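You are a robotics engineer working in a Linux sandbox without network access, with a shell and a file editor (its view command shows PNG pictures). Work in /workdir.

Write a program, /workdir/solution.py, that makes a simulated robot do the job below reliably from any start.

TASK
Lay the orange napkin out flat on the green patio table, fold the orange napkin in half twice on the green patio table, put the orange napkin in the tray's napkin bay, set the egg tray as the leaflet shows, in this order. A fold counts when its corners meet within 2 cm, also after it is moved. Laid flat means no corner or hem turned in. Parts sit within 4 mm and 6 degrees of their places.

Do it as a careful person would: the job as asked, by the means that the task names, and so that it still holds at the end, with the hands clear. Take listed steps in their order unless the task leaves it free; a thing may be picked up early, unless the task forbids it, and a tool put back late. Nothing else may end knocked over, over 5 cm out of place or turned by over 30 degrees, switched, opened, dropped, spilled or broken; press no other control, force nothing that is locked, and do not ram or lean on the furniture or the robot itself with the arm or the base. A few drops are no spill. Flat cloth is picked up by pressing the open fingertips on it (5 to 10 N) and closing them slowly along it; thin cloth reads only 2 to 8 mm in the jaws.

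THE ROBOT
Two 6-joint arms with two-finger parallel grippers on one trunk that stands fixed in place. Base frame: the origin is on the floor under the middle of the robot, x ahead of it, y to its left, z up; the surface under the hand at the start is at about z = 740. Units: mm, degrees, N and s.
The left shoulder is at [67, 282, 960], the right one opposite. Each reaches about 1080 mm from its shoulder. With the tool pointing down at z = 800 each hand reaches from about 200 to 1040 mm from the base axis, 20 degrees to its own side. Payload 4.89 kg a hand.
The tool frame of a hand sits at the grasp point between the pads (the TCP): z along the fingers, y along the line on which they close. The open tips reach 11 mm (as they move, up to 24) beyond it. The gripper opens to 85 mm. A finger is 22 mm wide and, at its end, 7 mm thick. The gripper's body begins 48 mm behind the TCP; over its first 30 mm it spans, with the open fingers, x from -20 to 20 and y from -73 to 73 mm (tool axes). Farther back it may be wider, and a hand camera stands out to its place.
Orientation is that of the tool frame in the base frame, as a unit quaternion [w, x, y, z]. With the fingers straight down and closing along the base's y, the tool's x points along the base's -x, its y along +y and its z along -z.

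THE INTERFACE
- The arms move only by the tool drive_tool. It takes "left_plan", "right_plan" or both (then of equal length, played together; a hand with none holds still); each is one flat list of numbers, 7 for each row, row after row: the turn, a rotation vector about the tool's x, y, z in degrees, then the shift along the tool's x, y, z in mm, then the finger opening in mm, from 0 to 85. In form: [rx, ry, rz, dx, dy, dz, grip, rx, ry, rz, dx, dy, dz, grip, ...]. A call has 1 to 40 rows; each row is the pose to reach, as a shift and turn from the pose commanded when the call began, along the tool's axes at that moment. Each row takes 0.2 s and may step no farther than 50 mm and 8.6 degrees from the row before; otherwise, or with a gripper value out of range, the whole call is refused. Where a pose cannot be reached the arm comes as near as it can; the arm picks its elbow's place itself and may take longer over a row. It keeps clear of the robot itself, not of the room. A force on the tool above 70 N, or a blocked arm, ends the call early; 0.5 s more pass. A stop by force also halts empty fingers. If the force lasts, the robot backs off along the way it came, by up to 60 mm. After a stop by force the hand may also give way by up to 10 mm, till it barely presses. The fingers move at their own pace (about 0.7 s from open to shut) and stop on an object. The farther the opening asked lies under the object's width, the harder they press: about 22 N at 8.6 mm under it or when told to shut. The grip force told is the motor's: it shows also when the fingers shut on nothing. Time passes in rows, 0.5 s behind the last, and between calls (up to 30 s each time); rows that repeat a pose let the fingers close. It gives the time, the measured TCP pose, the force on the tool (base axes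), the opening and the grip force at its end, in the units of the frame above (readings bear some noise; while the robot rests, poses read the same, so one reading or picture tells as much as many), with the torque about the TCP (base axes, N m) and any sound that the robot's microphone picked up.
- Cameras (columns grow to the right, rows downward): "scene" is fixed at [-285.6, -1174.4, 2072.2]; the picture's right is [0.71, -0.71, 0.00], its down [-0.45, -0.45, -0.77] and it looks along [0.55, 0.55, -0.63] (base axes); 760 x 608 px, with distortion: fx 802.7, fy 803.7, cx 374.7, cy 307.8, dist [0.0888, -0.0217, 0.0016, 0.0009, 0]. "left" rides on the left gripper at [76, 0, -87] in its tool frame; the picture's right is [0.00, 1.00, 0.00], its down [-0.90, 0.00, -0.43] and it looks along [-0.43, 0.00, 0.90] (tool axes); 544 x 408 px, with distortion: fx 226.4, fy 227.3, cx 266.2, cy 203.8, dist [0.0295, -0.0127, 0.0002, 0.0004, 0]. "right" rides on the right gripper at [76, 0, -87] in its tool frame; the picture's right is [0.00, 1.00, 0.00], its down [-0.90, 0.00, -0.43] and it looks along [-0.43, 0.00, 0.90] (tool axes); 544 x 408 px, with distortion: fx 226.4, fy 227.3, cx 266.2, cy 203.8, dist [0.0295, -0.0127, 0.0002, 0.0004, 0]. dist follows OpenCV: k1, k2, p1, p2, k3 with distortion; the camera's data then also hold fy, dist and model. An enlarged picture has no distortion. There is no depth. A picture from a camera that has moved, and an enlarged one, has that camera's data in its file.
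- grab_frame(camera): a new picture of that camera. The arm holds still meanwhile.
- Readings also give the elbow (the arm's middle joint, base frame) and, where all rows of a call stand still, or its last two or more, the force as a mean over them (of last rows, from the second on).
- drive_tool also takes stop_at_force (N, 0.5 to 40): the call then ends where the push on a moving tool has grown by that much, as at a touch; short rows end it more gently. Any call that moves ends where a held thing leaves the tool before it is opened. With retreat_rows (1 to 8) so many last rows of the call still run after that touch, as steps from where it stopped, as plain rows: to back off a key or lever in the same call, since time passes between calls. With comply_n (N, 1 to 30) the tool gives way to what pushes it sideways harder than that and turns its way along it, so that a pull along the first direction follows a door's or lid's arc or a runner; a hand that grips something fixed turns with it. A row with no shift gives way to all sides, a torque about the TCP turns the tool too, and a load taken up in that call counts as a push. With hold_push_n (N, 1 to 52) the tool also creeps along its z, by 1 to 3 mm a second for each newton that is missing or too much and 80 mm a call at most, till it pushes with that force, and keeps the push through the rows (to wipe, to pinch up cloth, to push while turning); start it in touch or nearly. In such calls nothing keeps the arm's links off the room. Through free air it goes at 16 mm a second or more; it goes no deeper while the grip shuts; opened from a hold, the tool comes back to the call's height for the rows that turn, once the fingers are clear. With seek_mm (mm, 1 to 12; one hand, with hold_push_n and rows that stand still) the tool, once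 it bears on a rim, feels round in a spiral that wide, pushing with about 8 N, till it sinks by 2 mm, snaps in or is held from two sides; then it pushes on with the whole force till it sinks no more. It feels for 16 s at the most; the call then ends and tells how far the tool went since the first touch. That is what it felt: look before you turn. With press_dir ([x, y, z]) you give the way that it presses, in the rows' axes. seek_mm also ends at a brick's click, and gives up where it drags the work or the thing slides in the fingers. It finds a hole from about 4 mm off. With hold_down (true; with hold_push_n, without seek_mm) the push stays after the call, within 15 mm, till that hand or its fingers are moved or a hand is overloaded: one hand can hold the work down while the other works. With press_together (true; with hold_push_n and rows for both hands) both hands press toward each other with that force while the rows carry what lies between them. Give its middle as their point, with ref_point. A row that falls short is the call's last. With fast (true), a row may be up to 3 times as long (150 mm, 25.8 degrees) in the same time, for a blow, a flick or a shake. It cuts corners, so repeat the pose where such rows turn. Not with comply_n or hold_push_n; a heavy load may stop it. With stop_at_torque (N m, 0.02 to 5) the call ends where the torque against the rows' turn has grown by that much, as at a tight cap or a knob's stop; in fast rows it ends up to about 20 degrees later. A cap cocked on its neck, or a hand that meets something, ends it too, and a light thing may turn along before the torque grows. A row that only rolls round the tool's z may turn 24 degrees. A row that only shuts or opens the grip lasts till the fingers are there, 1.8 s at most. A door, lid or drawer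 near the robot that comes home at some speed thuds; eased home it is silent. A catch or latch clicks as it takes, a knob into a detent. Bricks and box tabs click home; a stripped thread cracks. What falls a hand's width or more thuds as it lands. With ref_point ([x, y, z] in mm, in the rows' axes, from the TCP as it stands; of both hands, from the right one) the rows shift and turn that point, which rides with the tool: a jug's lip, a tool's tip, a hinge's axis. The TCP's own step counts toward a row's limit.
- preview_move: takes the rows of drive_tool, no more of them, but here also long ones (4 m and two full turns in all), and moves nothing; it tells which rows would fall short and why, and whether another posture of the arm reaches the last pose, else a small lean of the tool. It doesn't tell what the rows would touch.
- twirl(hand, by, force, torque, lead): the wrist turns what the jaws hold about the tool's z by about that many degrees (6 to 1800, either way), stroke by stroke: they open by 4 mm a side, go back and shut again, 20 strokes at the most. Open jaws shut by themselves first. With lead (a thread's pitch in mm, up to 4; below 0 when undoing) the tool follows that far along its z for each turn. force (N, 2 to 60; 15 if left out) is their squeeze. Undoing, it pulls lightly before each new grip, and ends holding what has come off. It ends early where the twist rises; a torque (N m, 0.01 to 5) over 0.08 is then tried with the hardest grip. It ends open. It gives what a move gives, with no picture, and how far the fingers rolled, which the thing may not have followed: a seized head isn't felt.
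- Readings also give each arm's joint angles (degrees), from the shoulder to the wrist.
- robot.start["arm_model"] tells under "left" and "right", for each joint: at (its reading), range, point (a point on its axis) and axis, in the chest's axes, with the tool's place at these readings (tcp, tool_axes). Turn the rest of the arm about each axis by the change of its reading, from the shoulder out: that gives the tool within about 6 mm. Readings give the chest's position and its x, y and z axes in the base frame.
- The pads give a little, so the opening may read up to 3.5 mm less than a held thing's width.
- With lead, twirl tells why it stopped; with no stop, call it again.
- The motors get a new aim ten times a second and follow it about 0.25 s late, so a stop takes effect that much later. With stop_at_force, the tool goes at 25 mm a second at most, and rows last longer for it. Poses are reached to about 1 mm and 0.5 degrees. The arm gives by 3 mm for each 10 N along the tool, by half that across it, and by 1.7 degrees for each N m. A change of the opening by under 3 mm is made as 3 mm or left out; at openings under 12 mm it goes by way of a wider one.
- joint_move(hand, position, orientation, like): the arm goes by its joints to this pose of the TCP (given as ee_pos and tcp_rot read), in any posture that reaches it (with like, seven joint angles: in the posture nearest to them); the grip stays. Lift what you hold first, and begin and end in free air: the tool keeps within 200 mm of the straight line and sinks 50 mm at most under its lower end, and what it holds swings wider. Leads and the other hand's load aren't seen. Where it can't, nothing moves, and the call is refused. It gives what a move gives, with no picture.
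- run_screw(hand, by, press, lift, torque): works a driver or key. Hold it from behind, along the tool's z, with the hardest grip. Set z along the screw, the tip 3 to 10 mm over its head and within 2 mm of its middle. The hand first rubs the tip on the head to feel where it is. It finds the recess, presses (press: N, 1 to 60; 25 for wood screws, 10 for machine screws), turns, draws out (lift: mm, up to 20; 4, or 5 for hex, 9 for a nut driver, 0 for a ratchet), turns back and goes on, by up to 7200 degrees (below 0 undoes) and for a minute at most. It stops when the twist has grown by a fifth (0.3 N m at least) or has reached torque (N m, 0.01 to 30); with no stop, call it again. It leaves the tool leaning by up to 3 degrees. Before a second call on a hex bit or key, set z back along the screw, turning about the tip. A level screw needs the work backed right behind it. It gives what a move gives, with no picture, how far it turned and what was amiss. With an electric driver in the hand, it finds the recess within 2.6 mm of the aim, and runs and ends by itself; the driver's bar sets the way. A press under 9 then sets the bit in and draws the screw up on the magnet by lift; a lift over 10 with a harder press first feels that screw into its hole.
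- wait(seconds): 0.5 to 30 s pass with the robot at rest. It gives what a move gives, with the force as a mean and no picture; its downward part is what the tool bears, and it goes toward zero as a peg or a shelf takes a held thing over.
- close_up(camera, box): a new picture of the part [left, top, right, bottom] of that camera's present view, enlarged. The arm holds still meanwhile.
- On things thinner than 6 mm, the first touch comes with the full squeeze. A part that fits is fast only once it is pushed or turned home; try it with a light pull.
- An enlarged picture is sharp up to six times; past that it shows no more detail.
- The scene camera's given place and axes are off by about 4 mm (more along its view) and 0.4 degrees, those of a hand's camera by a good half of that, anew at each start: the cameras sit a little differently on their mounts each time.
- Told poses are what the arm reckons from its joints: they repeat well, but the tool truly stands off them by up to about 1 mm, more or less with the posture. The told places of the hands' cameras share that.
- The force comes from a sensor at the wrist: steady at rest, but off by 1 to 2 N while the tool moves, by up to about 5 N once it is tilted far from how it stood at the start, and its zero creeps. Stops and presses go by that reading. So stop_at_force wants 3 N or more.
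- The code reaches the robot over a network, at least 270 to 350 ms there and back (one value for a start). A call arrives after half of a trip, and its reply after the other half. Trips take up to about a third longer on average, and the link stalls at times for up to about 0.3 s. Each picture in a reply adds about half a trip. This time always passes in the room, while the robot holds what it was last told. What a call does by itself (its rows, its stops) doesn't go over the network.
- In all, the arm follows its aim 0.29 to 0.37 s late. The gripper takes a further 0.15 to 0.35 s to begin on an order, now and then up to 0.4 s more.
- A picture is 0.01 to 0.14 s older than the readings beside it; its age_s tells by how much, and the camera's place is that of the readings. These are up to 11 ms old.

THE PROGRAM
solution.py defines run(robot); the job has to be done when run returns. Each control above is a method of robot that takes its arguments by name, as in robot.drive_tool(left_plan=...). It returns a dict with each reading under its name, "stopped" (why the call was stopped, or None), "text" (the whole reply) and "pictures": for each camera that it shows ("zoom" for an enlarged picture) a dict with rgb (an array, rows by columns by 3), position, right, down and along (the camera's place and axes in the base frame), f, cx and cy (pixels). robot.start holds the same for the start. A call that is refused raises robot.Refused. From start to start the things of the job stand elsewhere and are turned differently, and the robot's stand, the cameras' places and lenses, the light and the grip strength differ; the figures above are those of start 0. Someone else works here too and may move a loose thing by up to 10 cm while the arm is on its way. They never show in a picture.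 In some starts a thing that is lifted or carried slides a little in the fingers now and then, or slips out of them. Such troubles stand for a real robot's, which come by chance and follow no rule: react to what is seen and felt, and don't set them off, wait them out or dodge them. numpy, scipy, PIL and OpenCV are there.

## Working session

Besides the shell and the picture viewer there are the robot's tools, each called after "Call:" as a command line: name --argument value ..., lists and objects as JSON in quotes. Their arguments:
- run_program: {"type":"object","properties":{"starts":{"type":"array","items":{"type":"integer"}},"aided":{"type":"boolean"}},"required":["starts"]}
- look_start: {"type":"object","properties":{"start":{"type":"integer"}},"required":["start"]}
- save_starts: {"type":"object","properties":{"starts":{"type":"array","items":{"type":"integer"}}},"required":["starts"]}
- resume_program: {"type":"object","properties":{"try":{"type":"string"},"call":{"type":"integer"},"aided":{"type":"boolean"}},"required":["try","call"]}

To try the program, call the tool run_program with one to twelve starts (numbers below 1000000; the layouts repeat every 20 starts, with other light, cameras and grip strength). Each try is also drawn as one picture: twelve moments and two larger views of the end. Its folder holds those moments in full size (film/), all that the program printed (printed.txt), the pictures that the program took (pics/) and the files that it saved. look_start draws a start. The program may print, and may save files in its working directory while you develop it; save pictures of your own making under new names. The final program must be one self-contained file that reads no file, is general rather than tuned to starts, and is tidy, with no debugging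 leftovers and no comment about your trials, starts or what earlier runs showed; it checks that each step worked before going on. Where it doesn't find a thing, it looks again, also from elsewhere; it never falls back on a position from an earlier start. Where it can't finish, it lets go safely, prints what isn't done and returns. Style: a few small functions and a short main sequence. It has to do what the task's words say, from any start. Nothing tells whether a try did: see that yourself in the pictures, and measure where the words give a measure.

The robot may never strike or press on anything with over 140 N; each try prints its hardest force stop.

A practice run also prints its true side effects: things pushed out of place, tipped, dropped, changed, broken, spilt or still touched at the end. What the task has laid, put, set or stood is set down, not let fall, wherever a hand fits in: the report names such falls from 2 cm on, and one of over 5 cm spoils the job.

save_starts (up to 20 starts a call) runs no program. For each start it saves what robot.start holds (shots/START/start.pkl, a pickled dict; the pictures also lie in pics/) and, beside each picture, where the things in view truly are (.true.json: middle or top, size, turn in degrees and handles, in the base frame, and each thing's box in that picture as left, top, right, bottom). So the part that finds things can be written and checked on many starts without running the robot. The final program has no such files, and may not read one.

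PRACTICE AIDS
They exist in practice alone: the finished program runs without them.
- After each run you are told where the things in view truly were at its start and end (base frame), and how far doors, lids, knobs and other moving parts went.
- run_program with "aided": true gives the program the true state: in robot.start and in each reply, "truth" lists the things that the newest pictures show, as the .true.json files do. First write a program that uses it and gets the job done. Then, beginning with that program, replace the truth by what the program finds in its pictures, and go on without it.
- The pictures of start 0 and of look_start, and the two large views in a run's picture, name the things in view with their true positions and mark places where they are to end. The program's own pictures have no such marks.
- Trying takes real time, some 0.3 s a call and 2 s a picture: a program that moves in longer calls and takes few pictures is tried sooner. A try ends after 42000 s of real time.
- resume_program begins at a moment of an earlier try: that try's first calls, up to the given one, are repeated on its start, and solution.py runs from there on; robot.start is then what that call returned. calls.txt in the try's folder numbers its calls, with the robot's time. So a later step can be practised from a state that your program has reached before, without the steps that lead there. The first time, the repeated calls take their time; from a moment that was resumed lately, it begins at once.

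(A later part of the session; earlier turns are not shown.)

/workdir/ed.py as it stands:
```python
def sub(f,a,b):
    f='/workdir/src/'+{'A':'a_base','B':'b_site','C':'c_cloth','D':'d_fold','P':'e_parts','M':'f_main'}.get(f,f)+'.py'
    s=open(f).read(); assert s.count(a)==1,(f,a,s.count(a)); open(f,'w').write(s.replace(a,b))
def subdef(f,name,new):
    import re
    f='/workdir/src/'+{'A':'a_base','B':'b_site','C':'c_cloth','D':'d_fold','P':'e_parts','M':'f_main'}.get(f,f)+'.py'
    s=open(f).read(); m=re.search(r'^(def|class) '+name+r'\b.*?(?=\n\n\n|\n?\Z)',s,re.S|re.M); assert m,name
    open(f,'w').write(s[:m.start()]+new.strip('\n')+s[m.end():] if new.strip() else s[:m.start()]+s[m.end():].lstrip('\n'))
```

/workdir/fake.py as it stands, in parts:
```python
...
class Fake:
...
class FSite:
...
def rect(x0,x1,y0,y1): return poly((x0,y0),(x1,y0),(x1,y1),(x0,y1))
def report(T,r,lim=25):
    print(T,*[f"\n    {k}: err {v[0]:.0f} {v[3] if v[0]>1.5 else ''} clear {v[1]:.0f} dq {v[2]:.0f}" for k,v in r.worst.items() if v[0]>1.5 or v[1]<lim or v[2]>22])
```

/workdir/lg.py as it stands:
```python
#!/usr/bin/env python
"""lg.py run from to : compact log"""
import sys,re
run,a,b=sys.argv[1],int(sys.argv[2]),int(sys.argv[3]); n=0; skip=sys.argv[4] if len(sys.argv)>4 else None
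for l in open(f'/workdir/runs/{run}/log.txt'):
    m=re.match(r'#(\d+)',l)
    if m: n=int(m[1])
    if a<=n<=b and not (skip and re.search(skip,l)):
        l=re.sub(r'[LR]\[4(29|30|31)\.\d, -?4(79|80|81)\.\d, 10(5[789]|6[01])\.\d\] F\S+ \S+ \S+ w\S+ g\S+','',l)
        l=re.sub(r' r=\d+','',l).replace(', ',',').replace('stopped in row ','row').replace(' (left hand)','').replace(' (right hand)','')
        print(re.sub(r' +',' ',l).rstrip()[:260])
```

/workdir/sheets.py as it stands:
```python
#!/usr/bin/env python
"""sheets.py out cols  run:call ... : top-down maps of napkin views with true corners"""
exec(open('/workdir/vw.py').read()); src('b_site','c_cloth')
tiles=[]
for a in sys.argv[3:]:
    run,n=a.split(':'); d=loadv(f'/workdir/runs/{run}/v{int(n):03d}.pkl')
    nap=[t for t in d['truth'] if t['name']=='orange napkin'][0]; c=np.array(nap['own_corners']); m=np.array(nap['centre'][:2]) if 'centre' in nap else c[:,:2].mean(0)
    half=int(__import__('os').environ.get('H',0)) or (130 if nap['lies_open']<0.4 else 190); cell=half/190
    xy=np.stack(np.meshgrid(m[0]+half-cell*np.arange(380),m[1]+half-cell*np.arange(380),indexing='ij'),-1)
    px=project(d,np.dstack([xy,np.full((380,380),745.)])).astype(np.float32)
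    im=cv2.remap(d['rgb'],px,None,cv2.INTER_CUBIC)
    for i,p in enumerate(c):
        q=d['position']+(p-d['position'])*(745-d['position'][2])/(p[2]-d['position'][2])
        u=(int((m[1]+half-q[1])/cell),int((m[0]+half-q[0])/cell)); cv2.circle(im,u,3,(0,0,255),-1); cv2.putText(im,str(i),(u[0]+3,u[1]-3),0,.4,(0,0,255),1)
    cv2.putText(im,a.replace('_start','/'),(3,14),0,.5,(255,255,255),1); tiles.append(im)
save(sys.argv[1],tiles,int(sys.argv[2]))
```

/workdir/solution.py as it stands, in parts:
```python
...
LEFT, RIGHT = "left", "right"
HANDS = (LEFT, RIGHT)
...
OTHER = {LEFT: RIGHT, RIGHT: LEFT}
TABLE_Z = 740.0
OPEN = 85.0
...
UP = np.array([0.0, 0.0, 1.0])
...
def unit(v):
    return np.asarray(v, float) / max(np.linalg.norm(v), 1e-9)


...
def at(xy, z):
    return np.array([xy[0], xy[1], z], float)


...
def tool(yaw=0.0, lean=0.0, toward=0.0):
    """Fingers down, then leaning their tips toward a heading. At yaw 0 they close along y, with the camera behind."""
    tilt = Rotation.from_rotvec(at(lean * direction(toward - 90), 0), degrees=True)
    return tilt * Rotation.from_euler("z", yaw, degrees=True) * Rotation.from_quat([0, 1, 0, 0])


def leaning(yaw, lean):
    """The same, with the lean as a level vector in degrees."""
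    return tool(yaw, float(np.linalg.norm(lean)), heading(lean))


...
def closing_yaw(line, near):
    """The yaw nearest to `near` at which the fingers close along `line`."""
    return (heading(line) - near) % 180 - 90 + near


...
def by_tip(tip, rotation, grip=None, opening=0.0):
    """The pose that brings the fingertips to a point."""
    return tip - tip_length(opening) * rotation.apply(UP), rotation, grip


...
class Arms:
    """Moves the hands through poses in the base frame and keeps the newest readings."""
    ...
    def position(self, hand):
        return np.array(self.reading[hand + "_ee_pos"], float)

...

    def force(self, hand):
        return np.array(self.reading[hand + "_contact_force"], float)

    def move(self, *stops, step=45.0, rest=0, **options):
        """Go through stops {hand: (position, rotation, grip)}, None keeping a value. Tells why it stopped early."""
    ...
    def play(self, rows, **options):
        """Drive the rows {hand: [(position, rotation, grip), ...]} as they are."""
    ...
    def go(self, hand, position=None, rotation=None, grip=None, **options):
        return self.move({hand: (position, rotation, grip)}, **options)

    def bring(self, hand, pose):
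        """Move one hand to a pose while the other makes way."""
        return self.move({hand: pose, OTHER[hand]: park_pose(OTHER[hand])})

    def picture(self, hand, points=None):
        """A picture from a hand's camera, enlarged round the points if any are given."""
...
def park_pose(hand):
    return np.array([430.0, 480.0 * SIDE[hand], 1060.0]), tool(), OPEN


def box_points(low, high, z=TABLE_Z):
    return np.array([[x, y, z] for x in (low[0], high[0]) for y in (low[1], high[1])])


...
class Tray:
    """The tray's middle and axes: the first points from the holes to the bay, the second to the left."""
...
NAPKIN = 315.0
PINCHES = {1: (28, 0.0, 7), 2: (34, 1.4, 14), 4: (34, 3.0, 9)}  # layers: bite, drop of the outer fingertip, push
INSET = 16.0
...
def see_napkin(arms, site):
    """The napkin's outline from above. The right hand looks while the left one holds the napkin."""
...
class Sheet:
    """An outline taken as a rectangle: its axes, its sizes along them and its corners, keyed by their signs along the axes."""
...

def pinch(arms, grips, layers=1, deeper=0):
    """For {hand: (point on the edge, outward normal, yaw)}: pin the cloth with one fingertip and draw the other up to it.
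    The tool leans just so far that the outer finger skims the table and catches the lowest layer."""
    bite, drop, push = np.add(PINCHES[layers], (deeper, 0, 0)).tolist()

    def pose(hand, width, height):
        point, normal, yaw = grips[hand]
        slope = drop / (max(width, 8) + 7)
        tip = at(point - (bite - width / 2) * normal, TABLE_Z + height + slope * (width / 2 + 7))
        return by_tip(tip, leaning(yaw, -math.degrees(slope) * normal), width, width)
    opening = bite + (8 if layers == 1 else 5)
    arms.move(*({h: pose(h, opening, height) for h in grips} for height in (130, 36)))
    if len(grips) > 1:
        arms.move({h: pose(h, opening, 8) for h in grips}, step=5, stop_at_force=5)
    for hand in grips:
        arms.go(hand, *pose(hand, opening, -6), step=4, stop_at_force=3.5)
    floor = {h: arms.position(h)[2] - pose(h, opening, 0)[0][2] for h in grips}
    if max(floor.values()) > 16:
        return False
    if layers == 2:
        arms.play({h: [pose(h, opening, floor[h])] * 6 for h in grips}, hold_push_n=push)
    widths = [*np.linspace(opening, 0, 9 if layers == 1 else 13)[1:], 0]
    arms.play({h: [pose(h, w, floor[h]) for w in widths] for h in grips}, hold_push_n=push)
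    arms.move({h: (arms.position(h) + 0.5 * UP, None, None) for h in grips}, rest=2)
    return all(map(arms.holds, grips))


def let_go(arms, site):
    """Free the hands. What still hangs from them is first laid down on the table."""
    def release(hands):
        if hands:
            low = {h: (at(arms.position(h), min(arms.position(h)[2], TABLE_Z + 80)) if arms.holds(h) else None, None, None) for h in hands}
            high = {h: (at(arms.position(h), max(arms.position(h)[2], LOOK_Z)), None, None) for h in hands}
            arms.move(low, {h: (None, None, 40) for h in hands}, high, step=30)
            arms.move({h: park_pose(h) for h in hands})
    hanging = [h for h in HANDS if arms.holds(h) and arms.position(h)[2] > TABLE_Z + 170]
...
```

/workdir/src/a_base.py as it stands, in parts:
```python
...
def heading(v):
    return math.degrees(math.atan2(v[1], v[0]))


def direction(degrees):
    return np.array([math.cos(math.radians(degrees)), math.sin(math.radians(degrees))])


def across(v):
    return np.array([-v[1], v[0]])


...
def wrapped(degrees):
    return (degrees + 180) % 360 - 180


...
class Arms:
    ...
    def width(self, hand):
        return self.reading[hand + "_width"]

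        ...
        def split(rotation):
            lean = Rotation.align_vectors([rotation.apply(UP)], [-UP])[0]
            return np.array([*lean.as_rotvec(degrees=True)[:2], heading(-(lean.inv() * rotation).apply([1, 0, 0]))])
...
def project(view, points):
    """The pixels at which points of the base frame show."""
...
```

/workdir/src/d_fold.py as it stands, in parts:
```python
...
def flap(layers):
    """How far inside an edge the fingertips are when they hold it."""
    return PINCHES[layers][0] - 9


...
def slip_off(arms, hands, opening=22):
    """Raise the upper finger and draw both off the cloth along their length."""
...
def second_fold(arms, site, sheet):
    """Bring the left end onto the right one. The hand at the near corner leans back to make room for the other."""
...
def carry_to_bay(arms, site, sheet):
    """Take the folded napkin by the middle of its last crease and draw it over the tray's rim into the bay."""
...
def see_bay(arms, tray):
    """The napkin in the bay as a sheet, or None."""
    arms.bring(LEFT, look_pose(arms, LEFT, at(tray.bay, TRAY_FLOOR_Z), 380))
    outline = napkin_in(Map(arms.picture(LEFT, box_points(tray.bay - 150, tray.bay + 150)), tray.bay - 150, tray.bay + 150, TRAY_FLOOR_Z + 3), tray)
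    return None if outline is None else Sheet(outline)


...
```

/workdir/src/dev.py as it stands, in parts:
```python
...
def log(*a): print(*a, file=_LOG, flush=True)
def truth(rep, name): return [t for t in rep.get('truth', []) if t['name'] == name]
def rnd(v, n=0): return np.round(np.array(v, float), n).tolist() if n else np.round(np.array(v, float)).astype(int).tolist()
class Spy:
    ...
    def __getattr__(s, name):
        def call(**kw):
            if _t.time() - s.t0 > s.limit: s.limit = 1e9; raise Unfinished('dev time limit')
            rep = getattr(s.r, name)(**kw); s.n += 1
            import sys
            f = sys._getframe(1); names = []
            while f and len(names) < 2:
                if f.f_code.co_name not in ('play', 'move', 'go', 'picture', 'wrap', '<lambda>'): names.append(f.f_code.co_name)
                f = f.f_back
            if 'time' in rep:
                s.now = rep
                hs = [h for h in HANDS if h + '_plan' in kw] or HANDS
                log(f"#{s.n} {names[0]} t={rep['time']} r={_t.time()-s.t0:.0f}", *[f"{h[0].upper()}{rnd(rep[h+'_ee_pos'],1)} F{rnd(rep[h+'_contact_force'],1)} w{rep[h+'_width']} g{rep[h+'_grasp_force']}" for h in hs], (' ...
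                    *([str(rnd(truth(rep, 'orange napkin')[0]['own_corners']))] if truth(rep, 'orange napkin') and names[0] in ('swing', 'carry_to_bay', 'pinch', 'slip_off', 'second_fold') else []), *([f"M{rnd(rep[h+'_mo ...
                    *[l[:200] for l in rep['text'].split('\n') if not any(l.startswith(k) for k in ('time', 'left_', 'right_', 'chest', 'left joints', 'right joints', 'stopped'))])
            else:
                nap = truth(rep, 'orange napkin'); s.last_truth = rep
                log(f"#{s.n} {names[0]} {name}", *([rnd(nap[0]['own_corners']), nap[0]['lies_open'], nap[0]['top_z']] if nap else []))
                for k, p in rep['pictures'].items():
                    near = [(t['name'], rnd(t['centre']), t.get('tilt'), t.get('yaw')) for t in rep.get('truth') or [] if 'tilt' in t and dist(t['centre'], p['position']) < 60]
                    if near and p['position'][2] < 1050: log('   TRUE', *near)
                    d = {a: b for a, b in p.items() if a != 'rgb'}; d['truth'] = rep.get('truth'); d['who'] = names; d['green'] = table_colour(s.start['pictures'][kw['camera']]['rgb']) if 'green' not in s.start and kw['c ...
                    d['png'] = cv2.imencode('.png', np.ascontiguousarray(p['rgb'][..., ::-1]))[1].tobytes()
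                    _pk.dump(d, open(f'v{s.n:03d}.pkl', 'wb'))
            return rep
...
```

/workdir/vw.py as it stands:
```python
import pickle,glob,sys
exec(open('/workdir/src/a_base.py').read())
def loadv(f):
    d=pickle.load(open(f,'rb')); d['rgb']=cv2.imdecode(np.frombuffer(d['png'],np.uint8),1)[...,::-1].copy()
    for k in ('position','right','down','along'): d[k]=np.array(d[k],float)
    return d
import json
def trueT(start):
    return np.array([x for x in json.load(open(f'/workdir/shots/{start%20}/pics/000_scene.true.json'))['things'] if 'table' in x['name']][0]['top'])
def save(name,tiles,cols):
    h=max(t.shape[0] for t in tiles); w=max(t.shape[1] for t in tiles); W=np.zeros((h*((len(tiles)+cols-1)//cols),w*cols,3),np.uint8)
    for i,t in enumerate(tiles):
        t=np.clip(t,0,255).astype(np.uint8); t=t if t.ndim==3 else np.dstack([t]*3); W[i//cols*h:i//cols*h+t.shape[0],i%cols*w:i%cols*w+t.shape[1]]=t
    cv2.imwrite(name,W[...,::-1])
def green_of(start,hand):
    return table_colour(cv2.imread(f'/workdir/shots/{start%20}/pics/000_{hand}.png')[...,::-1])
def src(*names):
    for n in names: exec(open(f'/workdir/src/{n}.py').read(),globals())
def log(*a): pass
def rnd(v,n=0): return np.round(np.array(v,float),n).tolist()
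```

```bash
cd /workdir && PYTHONPATH=. python - <<'EOF'
from ed import *
sub('A','''    def force(self, hand):
        return np.array(self.reading[hand + "_contact_force"], float)
''','''    def load(self, hand):
        """The force on a hand and its torque about the TCP in N mm."""
        return np.array([self.reading[hand + "_contact_force"], 1000 * np.array(self.reading[hand + "_moment"])])
''')
subdef('C','pinch','''
def pinch(arms, grips, layers=1, deeper=0):
    """For {hand: (point on the edge, outward normal, yaw)}: pin the cloth with one fingertip and draw the other up to it.
    On several layers the tool is leant till both fingers bear alike: the outer one then catches the lowest layer."""
    bite, drop, push = np.add(PINCHES[layers], (deeper, 0, 0)).tolist()

    def pose(hand, width, height):
        point, normal, yaw = grips[hand]
        slope = drop / (max(width, 8) + 7)
        tip = at(point - (bite - width / 2) * normal, TABLE_Z + height + slope * (width / 2 + 7))
        return by_tip(tip, leaning(yaw, -math.degrees(slope) * normal), width, width)
    opening = bite + (8 if layers == 1 else 6)
    arms.move(*({h: pose(h, opening, height) for h in grips} for height in (130, 36)), rest=3 * (layers > 1))
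    unloaded = {h: arms.load(h) for h in grips}
    if len(grips) > 1:
        arms.move({h: pose(h, opening, 8) for h in grips}, step=5, stop_at_force=5)
    for hand in grips:
        arms.go(hand, *pose(hand, opening, -6), step=4, stop_at_force=3.5)
    floor = {h: arms.position(h)[2] - pose(h, opening, 0)[0][2] for h in grips}
    if max(floor.values()) > 16:
        return False
    for hand in [*grips] * 5 if layers > 1 else ():
        arms.play({hand: [pose(hand, opening, floor[hand])] * 6}, hold_push_n=push)
        (force, torque), normal = arms.load(hand) - unloaded[hand], at(grips[hand][1], 0)
        outward = (torque @ np.cross(normal, UP) - 22 * force @ normal) / max(force[2], 3)
        log('   level', round(drop, 2), round(outward), rnd(force, 1))
        if -6 < outward < 13:
            break
        drop += np.clip((4 - outward) / 40, -0.7, 0.7)
        floor[hand] = arms.position(hand)[2] - pose(hand, opening, 0)[0][2]
    widths = [*np.linspace(opening, 0, 9 if layers == 1 else 13)[1:], 0]
    arms.play({h: [pose(h, w, floor[h]) for w in widths] for h in grips}, hold_push_n=push)
    arms.move({h: (arms.position(h) + 0.5 * UP, None, None) for h in grips}, rest=2)
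    return all(map(arms.holds, grips))
''')
sub('C','PINCHES = {1: (28, 0.0, 7), 2: (34, 1.4, 14), 4: (34, 3.0, 9)}','PINCHES = {1: (28, 0.0, 7), 2: (32, 1.7, 14), 4: (32, 3.2, 14)}')
sub('dev',"if truth(rep, 'orange napkin') and names[0] in ('swing', 'carry_to_bay', 'pinch', 'slip_off', 'second_fold') else []","if truth(rep, 'orange napkin') and names[0] not in ('bring', 'release', 'withdraw', 'pick', 'carry', 'lower', 'seat', 'see_lean') else []")
EOF
cat > xlib3.py <<'EOF'
class XSite:
    def __init__(s,T): s.front,s.lane=T[0]-355,T[1]+10; s.spread=np.array([.88*s.front+246,s.lane]); s.tray=Tray(np.array(T)+[-142,338],0,(0,0)); s.things=[]
def SNAP(arms): pass
def begin(robot,T,err=None):
    robot=Spy(robot); arms=Arms(robot); site=XSite(T)
    for h,e in (err or {}).items(): arms.mount_error[h]=tool(90).inv().apply(at(np.array(e)/2,0))
    return robot,arms,site
def corners(arms):
    return np.array(truth(arms.robot.now,'orange napkin')[0]['own_corners'],float)
def spread(arms,tag=''):
    c=corners(arms); d=c[:,None]-c[None]
    print(tag,str(rnd(c)).replace(' ',''),'xy',round(np.linalg.norm(d[...,:2],axis=2).max()),'3d',round(np.linalg.norm(d,axis=2).max()),'top',truth(arms.robot.now,'orange napkin')[0]['top_z'])
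def ridge(arms,hand,xy,yaw,opening=30,push=7):
    def pose(w,z): return by_tip(at(xy,TABLE_Z+z),tool(yaw),w,w)
    arms.move({hand:pose(opening,130)},{hand:pose(opening,36)}); arms.go(hand,*pose(opening,-6),step=4,stop_at_force=3.5)
    fl=arms.position(hand)[2]-pose(opening,0)[0][2]
    arms.play({hand:[pose(w,fl) for w in [opening]*3+[*np.linspace(opening,0,9)[1:],0]]},hold_push_n=push)
    arms.move({hand:(arms.position(hand)+.5*UP,None,None)},rest=2)
def side_shot(arms,hand,point,yaw,lean=45,d=170,half=45):
    rotation=tool(yaw,lean-25,yaw); m=arms.mount[hand]
    arms.bring(hand,(point-rotation.apply(m['position']+d*unit(m['along']-.25*m['down'])),rotation,OPEN))
    return arms.picture(hand,box_points(point[:2]-half,point[:2]+half,point[2]))
def hang_fold(arms,site,sheet):
    ax,ay=sheet.axes; near=RIGHT if sheet.middle[1]>105 else LEFT; far=OTHER[near]
    pn=(sheet.corners[-1,-1]+sheet.corners[-1,1])/2; pf=(sheet.corners[1,-1]+sheet.corners[1,1])/2
    yaw=closing_yaw(ax,90); arms.go(far,*park_pose(far))
    pinch(arms,{near:(pn,-ax,yaw)},2)
    tn=pn+32*ax; tf=pf-17*ax
    def N(dy,z,lean=0): return by_tip(at(tn+dy*ay,TABLE_Z+z),leaning(yaw,36*ax-lean*ay))
    def F(dy,z,lean=0): return by_tip(at(tf+dy*ay,TABLE_Z+z),leaning(closing_yaw(ay,0),-lean*ay))
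    arms.move({near:(arms.position(near)+7*UP,None,None)},{near:N(0,12)})
    ridge(arms,far,tf,closing_yaw(ay,0))
    P=lambda *a:{near:N(*a),far:F(*a)}
    arms.move(P(0,30),P(0,185),step=15,rest=2); arms.robot.grab_frame(camera='scene')
    arms.move(P(-130,185),step=20,rest=3)
    arms.move(P(-95,150),P(-40,110,8),P(20,62,20),P(65,28,30),P(85,14,30),step=15)
    arms.robot.grab_frame(camera='scene')
    arms.move({h:(None,None,24) for h in HANDS},rest=2)
    arms.move(*({h:(arms.position(h)-d*arms.rotation(h).apply(UP)+z*UP,None,None) for h in HANDS} for d,z in((30,0),(60,50))),step=20)
EOF
cat > x1.py <<'EOF'
def run(robot):
    robot,arms,site=begin(robot,(830,120),{LEFT:(-1.6,-1.4),RIGHT:(2.6,-1.1)})
    sheet=Sheet(see_napkin(arms,site)); hang_fold(arms,site,sheet); let_go(arms,site); Sheet(see_napkin(arms,site)); spread(arms,'H')
EOF
cat > /tmp/k2.py <<'EOF'
exec(open('/workdir/fake.py').read()); exec(open('/workdir/xlib3.py').read())
Fake.grab_frame=lambda s,**k:None
for T in [(680,120),(680,70),(730,-80),(830,120),(880,-80)]:
    s=FSite(T); f,l=s.front,s.lane; m=s.spread[0]
    r=Fake(); a=Arms(r); a.move({h:park_pose(h) for h in HANDS})
    hang_fold(a,s,Sheet(rect(m-157,m,l-157,l+158))); report(T,r,60)
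EOF
python /tmp/k2.py; cat > mk.sh <<'EOF'
#!/bin/bash
# mk.sh [experiment files]: build solution.py; with an experiment the dev hooks are appended
cd /workdir; if [ -z "$1" ]; then cat src/[a-z]_*.py > solution.py; else cat src/[a-z]_*.py src/dev.py "$@" > solution.py; fi; python -m py_compile solution.py; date
EOF
./mk.sh xlib3.py x1.py; sed -n 142,146p runs/018_start10/calls.txt | cut -c1-100
```

```text
(680, 120) 
    hang_fold: err 0  clear -25 dq 8 
    ridge: err 0  clear 1 dq 6
(680, 70) 
    hang_fold: err 101 ('l', [360.0, 205.0, 862.0], [-6.0, 61.0, 164.0, 263.0, 59.0, 95.0]) clear -35 dq 12 
    ridge: err 0  clear 1 dq 6
(730, -80) 
    hang_fold: err 0  clear 1 dq 9 
    ridge: err 0  clear 1 dq 6
(830, 120) 
    hang_fold: err 0  clear 2 dq 9 
    ridge: err 0  clear 1 dq 7
(880, -80) 
    hang_fold: err 0  clear 2 dq 10 
    ridge: err 0  clear 1 dq 7
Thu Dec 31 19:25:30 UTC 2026
142 357.5 s drive_tool
143 360.8 s drive_tool
144 361.2 s close_up
145 364.6 s drive_tool
146 369.9 s drive_tool
```

```bash
cd /workdir && sed -i 's/36\*ax-lean\*ay/45*ax-lean*ay/' xlib3.py && python /tmp/k2.py; sed -n '/def clearance/,/^def /p;/def caps/,/^def /p' kin.py | head -40
```

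```text
(680, 120) 
    hang_fold: err 0  clear -50 dq 7 
    ridge: err 0  clear 17 dq 6
(680, 70) 
    hang_fold: err 114 ('l', [350.0, 203.0, 854.0], [7.0, 66.0, 157.0, 273.0, 68.0, 107.0]) clear -85 dq 10 
    ridge: err 0  clear 17 dq 6
(730, -80) 
    hang_fold: err 0  clear 17 dq 8 
    ridge: err 0  clear 17 dq 6
(830, 120) 
    hang_fold: err 0  clear 17 dq 8 
    ridge: err 0  clear 17 dq 7
(880, -80) 
    hang_fold: err 0  clear 17 dq 9 
    ridge: err 0  clear 17 dq 7
def capsules(hand,q):
    p,R,pts,axs=fk(hand,q); inw=unit(pts[4]-pts[3]); x,y,z=R.T
    f=unit(pts[5]-pts[4])
    return [(pts[1],pts[2]+131*inw,56),(pts[2],pts[2]+131*inw,62),(pts[2],pts[3],45),(pts[3]-20*inw,pts[4],42),(pts[4]-20*f,pts[5],42),(pts[5]-20*z,p-115*z,42),
            (p-70*z-42*y,p-70*z+42*y,24),(p-50*z,p+12*z,13),(p-100*z+76*x,p-100*z+30*x,30)]
def clearance(ql,qr):
def clearance(ql,qr):
    def samp(c): return np.array([[*(a+s*(b-a)),r] for a,b,r in c for s in np.linspace(0,1,12)])
    A,B=samp(capsules(LEFT,ql)),samp(capsules(RIGHT,qr))
    D=np.linalg.norm(A[:,None,:3]-B[None,:,:3],axis=2)-A[:,None,3]-B[None,:,3]
    i,j=np.unravel_index(D.argmin(),D.shape); return D.min(),i//12,j//12
TS=[(830,20),(730,-80),(680,120),(780,20),(830,70),(880,-80),(780,120),(830,120),(680,70),(780,-30),(730,70),(730,-30),(880,120),(680,-80)]
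```

```bash
cd /workdir && ./mk.sh xlib3.py x1.py
```

```text
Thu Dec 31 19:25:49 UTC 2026
```

Call:
resume_program --try "018_start10" --call 143 --aided true

```text
start 10: the program ran to its end; ended at 431 s after 28 calls; force stops 0; side effects: none; picture: runs/019_start10/film.png
truly, at the start (base frame, mm): orange napkin middle [737.0, 188.0, 760.0], its own corners [[707.0, 221.0, 741.0], [647.0, 138.0, 746.0], [801.0, 136.0, 741.0], [855.0, 250.0, 741.0]], 27% lying open; green patio table top [830.0, 120.0, 740.0], turned -90.0 degrees; tray's napkin bay top [749.0, 458.0, 746.0], turned -90.0 degrees; egg cup middle [663.0, -272.0, 762.0], turned 178.0 degrees; boiled egg middle [717.0, -127.0, 768.0], turned -30.0 degrees; egg cup middle [828.0, -41.0, 762.0], turned -64.0 degrees; boiled egg middle [569.0, -36.0, 768.0], turned -64.0 degrees; salt pot middle [700.0, -61.0, 767.0], turned 33.0 degrees; pepper pot middle [586.0, -136.0, 767.0], turned 97.0 degrees; honey pot middle [918.0, -87.0, 762.0], turned -10.0 degrees; honey pot lid middle [602.0, -399.0, 756.0], turned -1.0 degrees; egg tray middle [688.0, 458.0, 753.0], turned -90.0 degrees
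truly, at the end (base frame, mm): orange napkin middle [567.0, 177.0, 745.0], its own corners [[502.0, 84.0, 741.0], [506.0, 79.0, 744.0], [470.0, 149.0, 752.0], [475.0, 154.0, 750.0]], 29% lying open; green patio table top [830.0, 120.0, 740.0], turned -90.0 degrees; tray's napkin bay top [749.0, 458.0, 746.0], turned -90.0 degrees; egg cup middle [663.0, -272.0, 762.0], turned 178.0 degrees; boiled egg middle [707.0, -196.0, 760.0], turned -4.0 degrees; egg cup middle [898.0, -283.0, 762.0], turned -64.0 degrees; boiled egg middle [730.0, -326.0, 768.0], turned -64.0 degrees; salt pot middle [563.0, -270.0, 767.0], turned 92.0 degrees; pepper pot middle [590.0, -186.0, 767.0], turned 112.0 degrees; honey pot middle [899.0, -185.0, 762.0], turned -10.0 degrees; honey pot lid middle [602.0, -399.0, 756.0], turned -1.0 degrees; divider board middle [635.0, -613.0, 776.0], turned -90.0 degrees; cane plate middle [548.0, -660.0, 757.0], turned -90.0 degrees; divider board middle [635.0, -707.0, 776.0], turned -90.0 degrees; grooved shelf board middle [685.0, -660.0, 776.0], turned -90.0 degrees
H [[502,84,741],[506,79,744],[470,149,752],[475,154,750]] xy 81 3d 81 top 769.0
```

```bash
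cd /workdir && ./lg.py 019_start10 4 40 | cut -c1-230; ls runs/019_start10/*.pkl; H=150 ./sheets.py v/a.png 1 019_start10:28 2>&1 | tail -1; ls runs/019_start10/pics
```

```text
#4 bring t=363.8 L[720.0,124.4,1166.2] F[0.4,-0.1,-0.2] w84.8 g0.1
#5 see_napkin close_up [[516,-20,743],[513,-21,742],[494,293,741],[497,283,742]] 0.5 757.0
 sheet [159,326] area 0.504 gap 9 blunt 5 turn 3 [[509,-25],[493,294],[664,-21],[650,304]]
#6 hang_fold t=367.8 L[427.7,478.1,1059.0] F[0.9,-0.5,0.3] w84.8 g0.1 [[516,-20,743],[513,-21,742],[494,293,741],[497,283,742]]
#7 pinch t=373.0 R[512.9,135.1,799.2] F[0.0,0.4,0.2] w38.0 g0.0 [[516,-20,743],[513,-21,742],[494,293,741],[497,283,742]] M[-0.07,0.0,-0.01]
#8 pinch t=376.4 R[512.9,135.0,763.6] F[-0.2,-0.1,1.5] w38.0 g0.0 STOP row11: touch [[516,-20,743],[513,-21,742],[494,293,741],[497,283,742]] M[-0.06,0.01,0.02]
#9 pinch t=378.6 R[513.4,135.1,763.3] F[-3.0,-3.5,15.0] w38.8 g2.9 [[516,-20,743],[513,-21,742],[494,293,741],[497,283,742]] M[-0.17,0.33,0.08]
 level 1.7 18 [-3.0,-3.9,14.8]
#10 pinch t=380.9 R[513.4,135.1,763.3] F[-1.5,-5.1,14.8] w38.5 g2.7 [[516,-20,743],[513,-21,742],[494,293,741],[497,283,742]] M[-0.2,0.21,0.13]
 level 1.35 12 [-1.5,-5.5,14.6]
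#11 pinch t=384.5 R[530.2,138.0,764.6] F[-3.4,0.3,13.5] w3.5 g26.9 [[506,-9,742],[506,-10,741],[479,265,741],[486,261,742]] M[-0.12,-0.05,-0.01]
#12 pinch t=386.1 R[530.2,138.0,764.6] F[-3.4,0.3,13.2] w3.5 g26.8 [[506,-9,742],[506,-10,741],[479,265,741],[486,261,742]] M[-0.13,-0.05,-0.01]
#13 hang_fold t=388.5 R[515.2,133.6,763.1] F[1.9,2.5,1.9] w3.2 g26.1 [[508,-11,742],[507,-10,741],[479,265,741],[486,261,742]]
#14 ridge t=392.1 L[640.3,139.5,800.7] F[0.7,-0.6,0.8] w30.5 g0.1 [[508,-11,742],[507,-10,741],[479,265,741],[486,261,742]]
#15 ridge t=395.3 L[640.8,140.5,765.0] F[0.9,0.0,2.0] w30.8 g0.0 STOP row11: touch [[508,-11,742],[507,-11,741],[479,265,741],[486,261,742]]
#16 ridge t=399.9 L[640.4,140.5,765.6] F[1.1,-1.0,6.5] w2.5 g41.8 [[522,-14,742],[521,-13,741],[488,267,741],[495,263,742]]
#17 ridge t=401.5 L[640.4,140.5,765.6] F[1.2,-1.1,6.5] w2.5 g41.1 [[522,-14,742],[521,-13,741],[488,267,741],[495,263,742]]
#18 hang_fold t=405.6 L[640.1,140.4,946.6] F[0.8,-0.1,-0.2] w2.5 g41.5 R[515.5,135.7,942.3] F[1.6,2.5,1.5] w3.2 g25.4 [[493,114,811],[495,114,800],[479,152,828],[480,173,833]]
#19 hang_fold grab_frame [[491,117,811],[494,116,800],[475,156,829],[479,174,834]] 0.11 936.0
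#20 hang_fold t=409.2 L[646.9,11.0,949.8] F[0.7,0.1,-0.1] w2.5 g41.8 R[521.7,6.5,942.5] F[1.8,2.9,1.2] w3.2 g25.8 [[502,-13,810],[504,-11,800],[482,30,828],[487,47,833]]
#21 hang_fold t=414.8 L[636.7,238.2,775.8] F[0.7,-0.6,-0.6] w2.5 g41.9 R[510.5,231.0,768.8] F[1.4,3.2,2.3] w3.2 g25.4 [[503,84,741],[507,78,744],[473,151,753],[478,155,750]]
#22 hang_fold grab_frame [[502,84,741],[507,79,744],[473,151,753],[477,155,750]] 0.28 773.0
#23 hang_fold t=417.8 L[636.7,238.0,775.9] F[0.6,-0.4,-0.6] w24.5 g0.0 R[510.4,231.5,769.9] F[1.3,2.9,5.3] w24.5 g0.0 [[502,84,741],[506,79,744],[472,150,752],[477,154,749]]
#24 hang_fold t=420.0 L[634.7,268.4,878.3] F[0.2,-0.7,-0.9] w24.5 g0.0 R[469.3,256.0,854.5] F[1.1,3.1,2.4] w24.0 g0.1 [[502,84,741],[506,79,744],[470,149,752],[475,154,750]]
#25 release t=422.3 L[635.1,268.2,890.5] F[0.4,-0.7,-1.1] w40.5 g0.1 R[469.1,255.8,889.6] F[1.0,3.2,2.5] w40.0 g0.1
#26 release t=426.7 R[425.5,-479.2,1060.6] F[-0.2,0.4,-0.2] w85.2 g0.1
#27 bring t=430.1 L[718.0,121.2,1163.5] F[0.7,-0.1,-0.2] w82.8 g0.0
#28 see_napkin close_up [[502,84,741],[506,79,744],[470,149,752],[475,154,750]] 0.29 769.0
 sheet [192,185] area 0.29 gap 39 blunt 35 turn 0 [[465,78],[479,263],[652,83],[652,252]]
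runs/019_start10/v001.pkl
runs/019_start10/v002.pkl
runs/019_start10/v003.pkl
runs/019_start10/v005.pkl
runs/019_start10/v019.pkl
runs/019_start10/v022.pkl
runs/019_start10/v028.pkl
181_left.json
181_left.png
182_right.json
182_right.png
183_scene.json
183_scene.png
185_zoom.json
185_zoom.png
201_scene.json
201_scene.png
204_scene.json
204_scene.png
210_zoom.json
210_zoom.png
```

View /workdir/v/a.png

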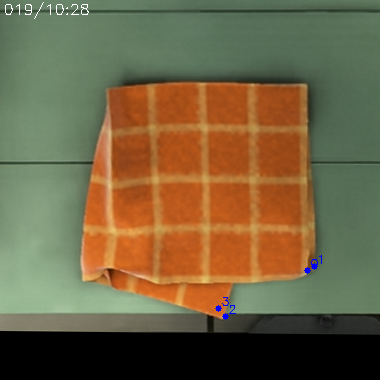

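```bash
cd /workdir
cat > x2.py <<'EOF'
def run(robot):
    robot,arms,site=begin(robot,(830,120),{LEFT:(-1.6,-1.4),RIGHT:(2.6,-1.1)})
    sheet=Sheet(see_napkin(arms,site)); second_fold(arms,site,sheet); let_go(arms,site); sheet=Sheet(see_napkin(arms,site)); spread(arms,'F')
    c=sheet.corners[-1,-1]; ax,ay=sheet.axes
    def shot(): side_shot(arms,RIGHT,at(c+15*ay+5*ax,748),0,55,150,40)
    def P(dx,dy,z): return {RIGHT:by_tip(at(c+dx*ax+dy*ay,TABLE_Z+z),tool(heading(ax)),0)}
    shot()
    arms.move(P(14,55,80),P(14,55,16)); arms.move(P(14,50,9),P(14,30,7),P(14,14,6),step=5); arms.move(P(14,14,60),rest=3); spread(arms,'hover')
    shot()
    for f,t in ((8,0),(25,0),(25,15)):
        arms.move(P(14,18,80),P(14,18,14)); arms.move(P(14,18,-3),step=4,stop_at_force=3)
        arms.play({RIGHT:[(arms.position(RIGHT),arms.rotation(RIGHT),0)]*8},hold_push_n=f,hold_down=True)
        if t: arms.reading=robot.wait(seconds=t)
        arms.move(P(14,18,60),rest=3); spread(arms,f'press {f} {t}')
    shot(); spread(arms,'later')
EOF
./mk.sh xlib3.py x2.py
```

```text
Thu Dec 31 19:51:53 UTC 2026
```

Call:
resume_program --try "018_start10" --call 143 --aided true

```text
start 10: the program ran to its end; ended at 492 s after 54 calls; force stops 0; side effects: none; picture: runs/020_start10/film.png
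truly, at the start (base frame, mm): orange napkin middle [737.0, 188.0, 760.0], its own corners [[707.0, 221.0, 741.0], [647.0, 138.0, 746.0], [801.0, 136.0, 741.0], [855.0, 250.0, 741.0]], 27% lying open; green patio table top [830.0, 120.0, 740.0], turned -90.0 degrees; tray's napkin bay top [749.0, 458.0, 746.0], turned -90.0 degrees; egg cup middle [663.0, -272.0, 762.0], turned 178.0 degrees; boiled egg middle [717.0, -127.0, 768.0], turned -30.0 degrees; egg cup middle [828.0, -41.0, 762.0], turned -64.0 degrees; boiled egg middle [569.0, -36.0, 768.0], turned -64.0 degrees; salt pot middle [700.0, -61.0, 767.0], turned 33.0 degrees; pepper pot middle [586.0, -136.0, 767.0], turned 97.0 degrees; honey pot middle [918.0, -87.0, 762.0], turned -10.0 degrees; honey pot lid middle [602.0, -399.0, 756.0], turned -1.0 degrees; egg tray middle [688.0, 458.0, 753.0], turned -90.0 degrees
truly, at the end (base frame, mm): orange napkin middle [581.0, 58.0, 743.0], its own corners [[513.0, -20.0, 741.0], [514.0, -19.0, 741.0], [512.0, -18.0, 757.0], [512.0, -19.0, 757.0]], 26% lying open; green patio table top [830.0, 120.0, 740.0], turned -90.0 degrees; tray's napkin bay top [749.0, 458.0, 746.0], turned -90.0 degrees; egg cup middle [663.0, -272.0, 762.0], turned 178.0 degrees; boiled egg middle [707.0, -196.0, 760.0], turned -4.0 degrees; egg cup middle [898.0, -283.0, 762.0], turned -64.0 degrees; boiled egg middle [730.0, -326.0, 768.0], turned -64.0 degrees; salt pot middle [563.0, -270.0, 767.0], turned 92.0 degrees; pepper pot middle [590.0, -186.0, 767.0], turned 112.0 degrees; honey pot middle [899.0, -185.0, 762.0], turned -10.0 degrees; honey pot lid middle [602.0, -399.0, 756.0], turned -1.0 degrees; egg tray middle [688.0, 458.0, 753.0], turned -90.0 degrees
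F [[516,-19,742],[514,-19,741],[513,-7,761],[514,-8,761]] xy 12 3d 23 top 761.0
hover [[514,-19,741],[513,-19,741],[513,-17,759],[512,-17,758]] xy 3 3d 18 top 759.0
press 8 0 [[513,-19,741],[513,-19,741],[513,-17,759],[512,-18,758]] xy 2 3d 18 top 759.0
press 25 0 [[513,-20,741],[513,-19,741],[512,-18,758],[512,-19,757]] xy 2 3d 17 top 758.0
press 25 15 [[513,-20,741],[514,-19,741],[512,-18,757],[512,-19,757]] xy 2 3d 16 top 758.0
later [[513,-20,741],[514,-19,741],[512,-18,757],[512,-19,757]] xy 2 3d 16 top 758.0
```

```bash
cd /workdir && ./lg.py 020_start10 6 70 'release|bring' | cut -c1-200; ls runs/020_start10/*.pkl | xargs -n1 basename | tr '\n' ' '
```

```text
#6 second_fold t=368.0 L[427.7,477.8,1059.7] F[1.0,-0.8,0.2] w84.8 g0.1 [[516,-20,743],[513,-21,742],[494,293,741],[497,283,742]]
#7 pinch t=373.8 R[519.4,283.0,799.2] F[-0.2,0.2,0.1] w38.5 g0.1 [[516,-20,743],[513,-21,742],[494,293,741],[497,283,742]] M[-0.08,-0.05,0.01]
#8 pinch t=377.1 R[519.1,283.1,763.3] F[-0.2,0.4,0.9] w38.5 g0.3 STOP row11: touch [[516,-20,743],[513,-21,742],[494,293,741],[497,283,742]] M[-0.09,-0.07,0.01]
#9 pinch t=379.3 R[519.3,284.3,763.1] F[-3.0,-0.3,13.2] w38.8 g1.9 [[516,-20,743],[513,-21,742],[494,294,741],[497,284,742]] M[-0.14,0.02,0.08]
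 level 1.7 -4 [-2.8,-0.5,13.1]
#10 pinch t=382.8 R[520.6,267.9,764.8] F[-0.3,3.5,12.1] w3.5 g31.8 [[512,-15,743],[509,-15,742],[496,265,741],[497,266,747]] M[-0.1,-0.04,0.0]
#11 pinch t=384.5 R[520.6,267.8,764.8] F[-0.5,3.5,12.6] w3.5 g31.6 [[512,-15,743],[509,-15,742],[496,265,741],[497,266,747]] M[-0.08,-0.07,0.01]
#12 second_fold t=386.5 R[507.8,263.4,768.0] F[1.3,1.4,7.2] w3.5 g31.4 [[512,-15,743],[509,-16,742],[496,263,740],[495,265,743]]
#13 pinch t=390.4 L[636.1,291.2,799.7] F[0.9,0.0,0.5] w38.0 g0.0 [[512,-15,743],[509,-16,742],[496,263,740],[495,265,743]] M[0.02,0.12,0.03]
#14 pinch t=393.7 L[635.8,291.6,763.4] F[0.7,-0.3,0.8] w38.0 g0.1 STOP row11: touch [[512,-15,743],[509,-16,742],[496,263,740],[495,265,744]] M[0.05,0.06,0.02]
#15 pinch t=395.9 L[635.8,291.2,763.2] F[-0.9,1.5,11.9] w38.5 g2.1 [[512,-15,743],[509,-16,742],[496,263,740],[495,265,744]] M[0.26,0.2,0.06]
 level 1.7 18 [-1.8,1.5,11.4]
#16 pinch t=398.1 L[636.0,291.1,763.1] F[-1.6,2.3,11.8] w38.5 g2.0 [[512,-15,743],[509,-16,742],[496,263,740],[495,265,744]] M[0.23,0.13,0.08]
 level 1.34 14 [-2.5,2.3,11.3]
#17 pinch t=400.3 L[636.1,290.7,763.2] F[-1.4,2.3,11.9] w38.5 g2.1 [[512,-15,743],[509,-16,742],[496,263,740],[495,265,744]] M[0.08,0.18,0.06]
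 level 1.09 1 [-2.3,2.3,11.4]
#18 pinch t=404.0 L[638.3,274.0,765.0] F[1.0,4.3,12.8] w8.5 g16.6 [[516,-14,743],[513,-15,742],[496,263,740],[495,265,744]] M[0.02,0.18,-0.01]
#19 pinch t=405.6 L[638.3,274.0,765.0] F[0.9,3.9,13.0] w8.5 g15.8 [[516,-14,743],[513,-15,742],[496,263,740],[495,265,744]] M[0.08,0.17,0.01]
#20 swing t=407.8 L[638.0,232.7,831.9] F[0.7,-0.3,-0.1] w8.5 g16.2 R[511.7,226.5,832.0] F[0.9,1.8,0.8] w3.5 g31.5 [[516,-15,743],[513,-15,742],[500,226,802],[499,227,806]]
#21 see_corner close_up [[516,-15,743],[513,-15,742],[500,227,803],[499,228,806]] 0.4 832.0
 corner left (1,1) 0 None
#22 see_corner close_up [[516,-15,743],[513,-15,742],[500,227,802],[499,228,806]] 0.4 832.0
 corner right (-1,1) 0 None
#23 swing t=413.6 L[652.8,28.4,833.6] F[1.2,-0.1,0.0] w8.5 g15.8 R[525.4,26.8,830.0] F[2.5,2.1,1.1] w3.2 g31.4 [[516,-15,743],[513,-15,742],[513,41,803],[512,39,807]]
#24 see_corner close_up [[516,-15,743],[513,-15,742],[513,41,803],[512,39,807]] 0.24 834.0
 corner right (-1,-1) 921 ([511,-16],[2,9])
#25 see_corner close_up [[516,-15,743],[513,-15,742],[513,41,803],[513,40,807]] 0.24 834.0
 corner left (1,-1) 1107 ([671,-8],[7,13])
#26 swing t=417.0 L[664.2,0.7,772.6] F[1.3,0.5,0.5] w8.5 g16.3 R[532.5,-4.9,769.7] F[3.0,1.8,1.0] w3.2 g30.7 [[515,-15,744],[513,-15,743],[520,12,745],[519,10,748]]
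#27 slip_off t=418.7 L[663.8,3.4,774.9] F[1.4,0.3,-0.1] w22.5 g0.1 R[531.1,-1.0,772.3] F[2.2,2.5,2.4] w22.0 g0.0 [[515,-17,742],[514,-17,741],[514,14,764],[515,12,765]]
#28 slip_off t=421.3 L[664.5,-12.9,884.4] F[1.4,0.4,-0.3] w22.5 g0.0 R[518.9,-19.7,877.4] F[2.8,2.0,0.5] w22.5 g0.1 [[516,-19,742],[514,-19,741],[513,-7,761],[514,-8,761]]
#32 see_napkin close_up [[516,-19,742],[514,-19,741],[513,-7,761],[514,-8,761]] 0.25 761.0
 sheet [164,163] area 0.254 gap 14 blunt 10 turn 6 [[509,-28],[493,130],[670,-16],[656,146]]
#34 side_shot close_up [[516,-19,742],[514,-19,741],[513,-7,761],[514,-8,761]] 0.25 761.0
#35 run t=439.0 R[518.1,28.6,780.8] F[0.1,0.3,-0.1] w0.0 g33.8 [[516,-19,742],[514,-19,741],[513,-7,761],[514,-8,761]]
#36 run t=442.2 R[521.7,-12.8,770.2] F[0.0,0.4,-0.2] w0.0 g33.7 [[514,-19,741],[513,-19,740],[514,-26,748],[513,-26,746]]
#37 run t=444.2 R[521.7,-12.3,824.3] F[0.1,0.2,-0.1] w0.0 g33.3 [[514,-19,741],[513,-19,741],[513,-17,759],[512,-17,758]]
#39 side_shot close_up [[514,-19,741],[513,-19,741],[513,-17,759],[512,-17,758]] 0.26 759.0
#40 run t=449.3 R[521.1,-7.7,777.5] F[-0.1,0.3,0.3] w0.0 g30.6 [[514,-19,741],[513,-19,741],[513,-17,759],[512,-17,758]]
#41 run t=451.4 R[522.6,-8.3,766.8] F[0.0,0.2,1.5] w0.0 g31.1 STOP row5: touch [[514,-19,741],[513,-19,740],[514,-25,747],[513,-26,746]]
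#42 run t=454.0 R[522.4,-8.6,766.3] F[-0.3,0.7,7.3] w0.0 g31.3 [[514,-19,741],[513,-19,740],[514,-25,746],[513,-26,745]]
#43 run t=456.0 R[521.6,-8.0,821.5] F[0.4,0.2,-0.5] w0.0 g30.9 [[513,-19,741],[513,-19,741],[513,-17,759],[512,-18,758]]
#44 run t=457.6 R[521.6,-8.7,778.7] F[0.1,0.2,0.2] w0.0 g31.2 [[513,-19,741],[513,-19,741],[513,-18,759],[512,-18,758]]
#45 run t=459.6 R[521.6,-8.5,766.9] F[-0.1,-0.2,2.0] w0.0 g31.1 STOP row5: touch [[513,-19,741],[513,-19,740],[513,-25,745],[513,-26,744]]
#46 run t=462.2 R[522.0,-8.1,766.3] F[-3.9,-1.5,23.8] w0.0 g30.4 [[514,-19,741],[513,-19,740],[514,-23,743],[513,-26,742]]
#47 run t=464.2 R[521.4,-8.8,813.3] F[0.1,0.1,-0.5] w0.0 g30.9 [[513,-20,741],[513,-19,741],[512,-18,758],[512,-19,757]]
#48 run t=465.9 R[522.0,-8.5,779.3] F[-0.2,0.5,0.4] w0.0 g31.4 [[513,-20,741],[513,-19,741],[512,-18,758],[512,-19,757]]
#49 run t=467.9 R[520.9,-8.4,767.1] F[0.4,0.1,1.7] w0.0 g30.8 STOP row5: touch [[513,-19,741],[513,-19,740],[513,-24,744],[512,-26,744]]
#50 run t=470.5 R[521.6,-8.0,766.2] F[-4.8,-2.5,26.2] w0.0 g30.4 [[513,-19,741],[514,-18,740],[513,-23,743],[513,-25,742]]
#51 run t=486.5 R[521.6,-8.0,766.2] F[-4.7,-2.3,25.7] w0.0 g29.9 [[513,-19,741],[514,-18,740],[513,-23,743],[513,-25,742]]
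#52 run t=488.6 R[521.1,-9.0,813.5] F[0.1,-0.1,-0.3] w0.0 g30.7 [[513,-20,741],[514,-19,741],[512,-18,757],[512,-19,757]]
#54 side_shot close_up [[513,-20,741],[514,-19,741],[512,-18,757],[512,-19,757]] 0.26 758.0
v001.pkl v002.pkl v003.pkl v005.pkl v021.pkl v022.pkl v024.pkl v025.pkl v032.pkl v034.pkl v039.pkl v054.pkl 
```

```bash
cd /workdir && cat > vv.py <<'EOF'
#!/usr/bin/env python
"""vv.py out cols width run:call ... : raw views with true napkin corners"""
exec(open('/workdir/vw.py').read())
tiles=[]; W=int(sys.argv[3])
for a in sys.argv[4:]:
    run,n=a.split(':'); d=loadv(f'/workdir/runs/{run}/v{int(n):03d}.pkl'); im=d['rgb'].copy(); s=W/im.shape[1]; im=cv2.resize(im,None,fx=s,fy=s,interpolation=cv2.INTER_AREA)
    for t in d['truth'] or []:
        if t['name']=='orange napkin':
            for i,p in enumerate(project(d,np.array(t['own_corners']))*s): cv2.circle(im,tuple(int(v) for v in p),3,(0,0,255),-1); cv2.putText(im,str(i),(int(p[0])+3,int(p[1])-3),0,.4,(0,0,255),1)
    cv2.putText(im,a.replace('_start','/'),(3,14),0,.5,(255,255,255),1); tiles.append(im)
H=max(t.shape[0] for t in tiles); tiles=[np.pad(t,((0,H-t.shape[0]),(0,0),(0,0))) for t in tiles]
save(sys.argv[1],tiles,int(sys.argv[2]))
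EOF
chmod +x vv.py; ./vv.py v/a.png 3 500 020_start10:34 020_start10:39 020_start10:54
```

```text
(no output)
```

View /workdir/v/a.png

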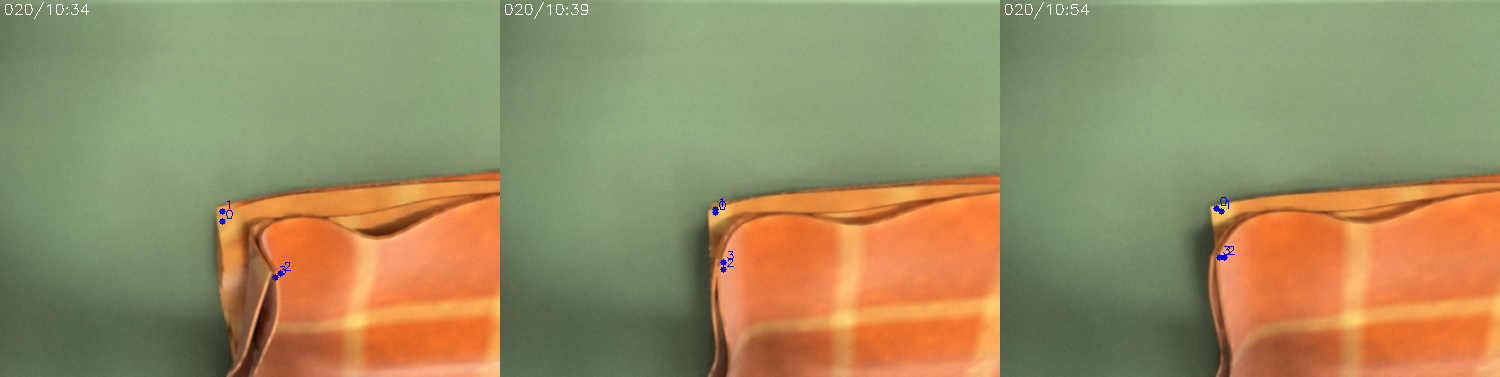

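```bash
cd /workdir
cat >> xlib3.py <<'EOF'
def carry2(arms,site,point,normal,lead,back,yaw0,hang,deeper=0):
    """grip, turn so that `normal` becomes heading `lead`, lay into the bay; back = napkin middle from the grip point, in (normal, across) axes"""
    yaw=closing_yaw(normal,yaw0); h0=heading(normal); out=direction(lead); turn=wrapped(lead-h0)
    pinch(arms,{LEFT:(point,normal,yaw)},4,deeper); spread(arms,'pinched w%s'%arms.width(LEFT))
    start=arms.position(LEFT)[:2]; end=site.tray.bay-back[0]*out-back[1]*across(out)-(flap(4)+deeper-4)*out
    def pose(xy,z,lean,f=1): return {LEFT:by_tip(at(xy,TABLE_Z+z),tool(yaw+f*turn,lean,h0+f*turn+180))}
    far=end-(hang+110)*out
    arms.move(pose(start,30,5,0),pose(start+15*normal,hang*.6,15,0),pose(start+15*normal,hang+25,15,.1),pose(far,hang+25,15),step=20,rest=3); spread(arms,'hanging')
    arms.move(*(pose(end-b*out,z,l) for b,z,l in((hang+70,hang-10,15),(hang*.75,hang*.62,15),(70,65,22),(35,36,25),(0,22,25))),step=18); spread(arms,'laid')
    slip_off(arms,[LEFT],28)
def after(arms,site):
    let_go(arms,site); see_bay(arms,site.tray); spread(arms,'BAY')
EOF
for v in 3 1 2 4; do cat > x3_$v.py <<EOF
CARRY=1
def run(robot):
    robot,arms,site=begin(robot,(830,120),{LEFT:(-1.6,-1.4),RIGHT:(2.6,-1.1)})
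    s=Sheet(see_napkin(arms,site)); ax,ay=s.axes; v=$v
    if v==3: carry_to_bay(arms,site,s)
    if v==1: n=unit(ax+ay); carry2(arms,site,s.corners[1,1]-5*n,n,45,(-107,0),-45,200,4)
    if v==2: n=-unit(ax+ay); carry2(arms,site,s.corners[-1,-1]-4*n,n,135,(-107,0),135,200,4)
    if v==4: carry2(arms,site,s.corners[-1,-1]+55*ay,-ax,90,(-79,-24),90,150)
    after(arms,site)
EOF
done; ./mk.sh xlib3.py x3_3.py; grep -n "" runs/020_start10/calls.txt | tail -3
```

```text
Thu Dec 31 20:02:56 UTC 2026
195:195 488.6 s drive_tool
196:196 490.9 s drive_tool
197:197 491.2 s close_up
```

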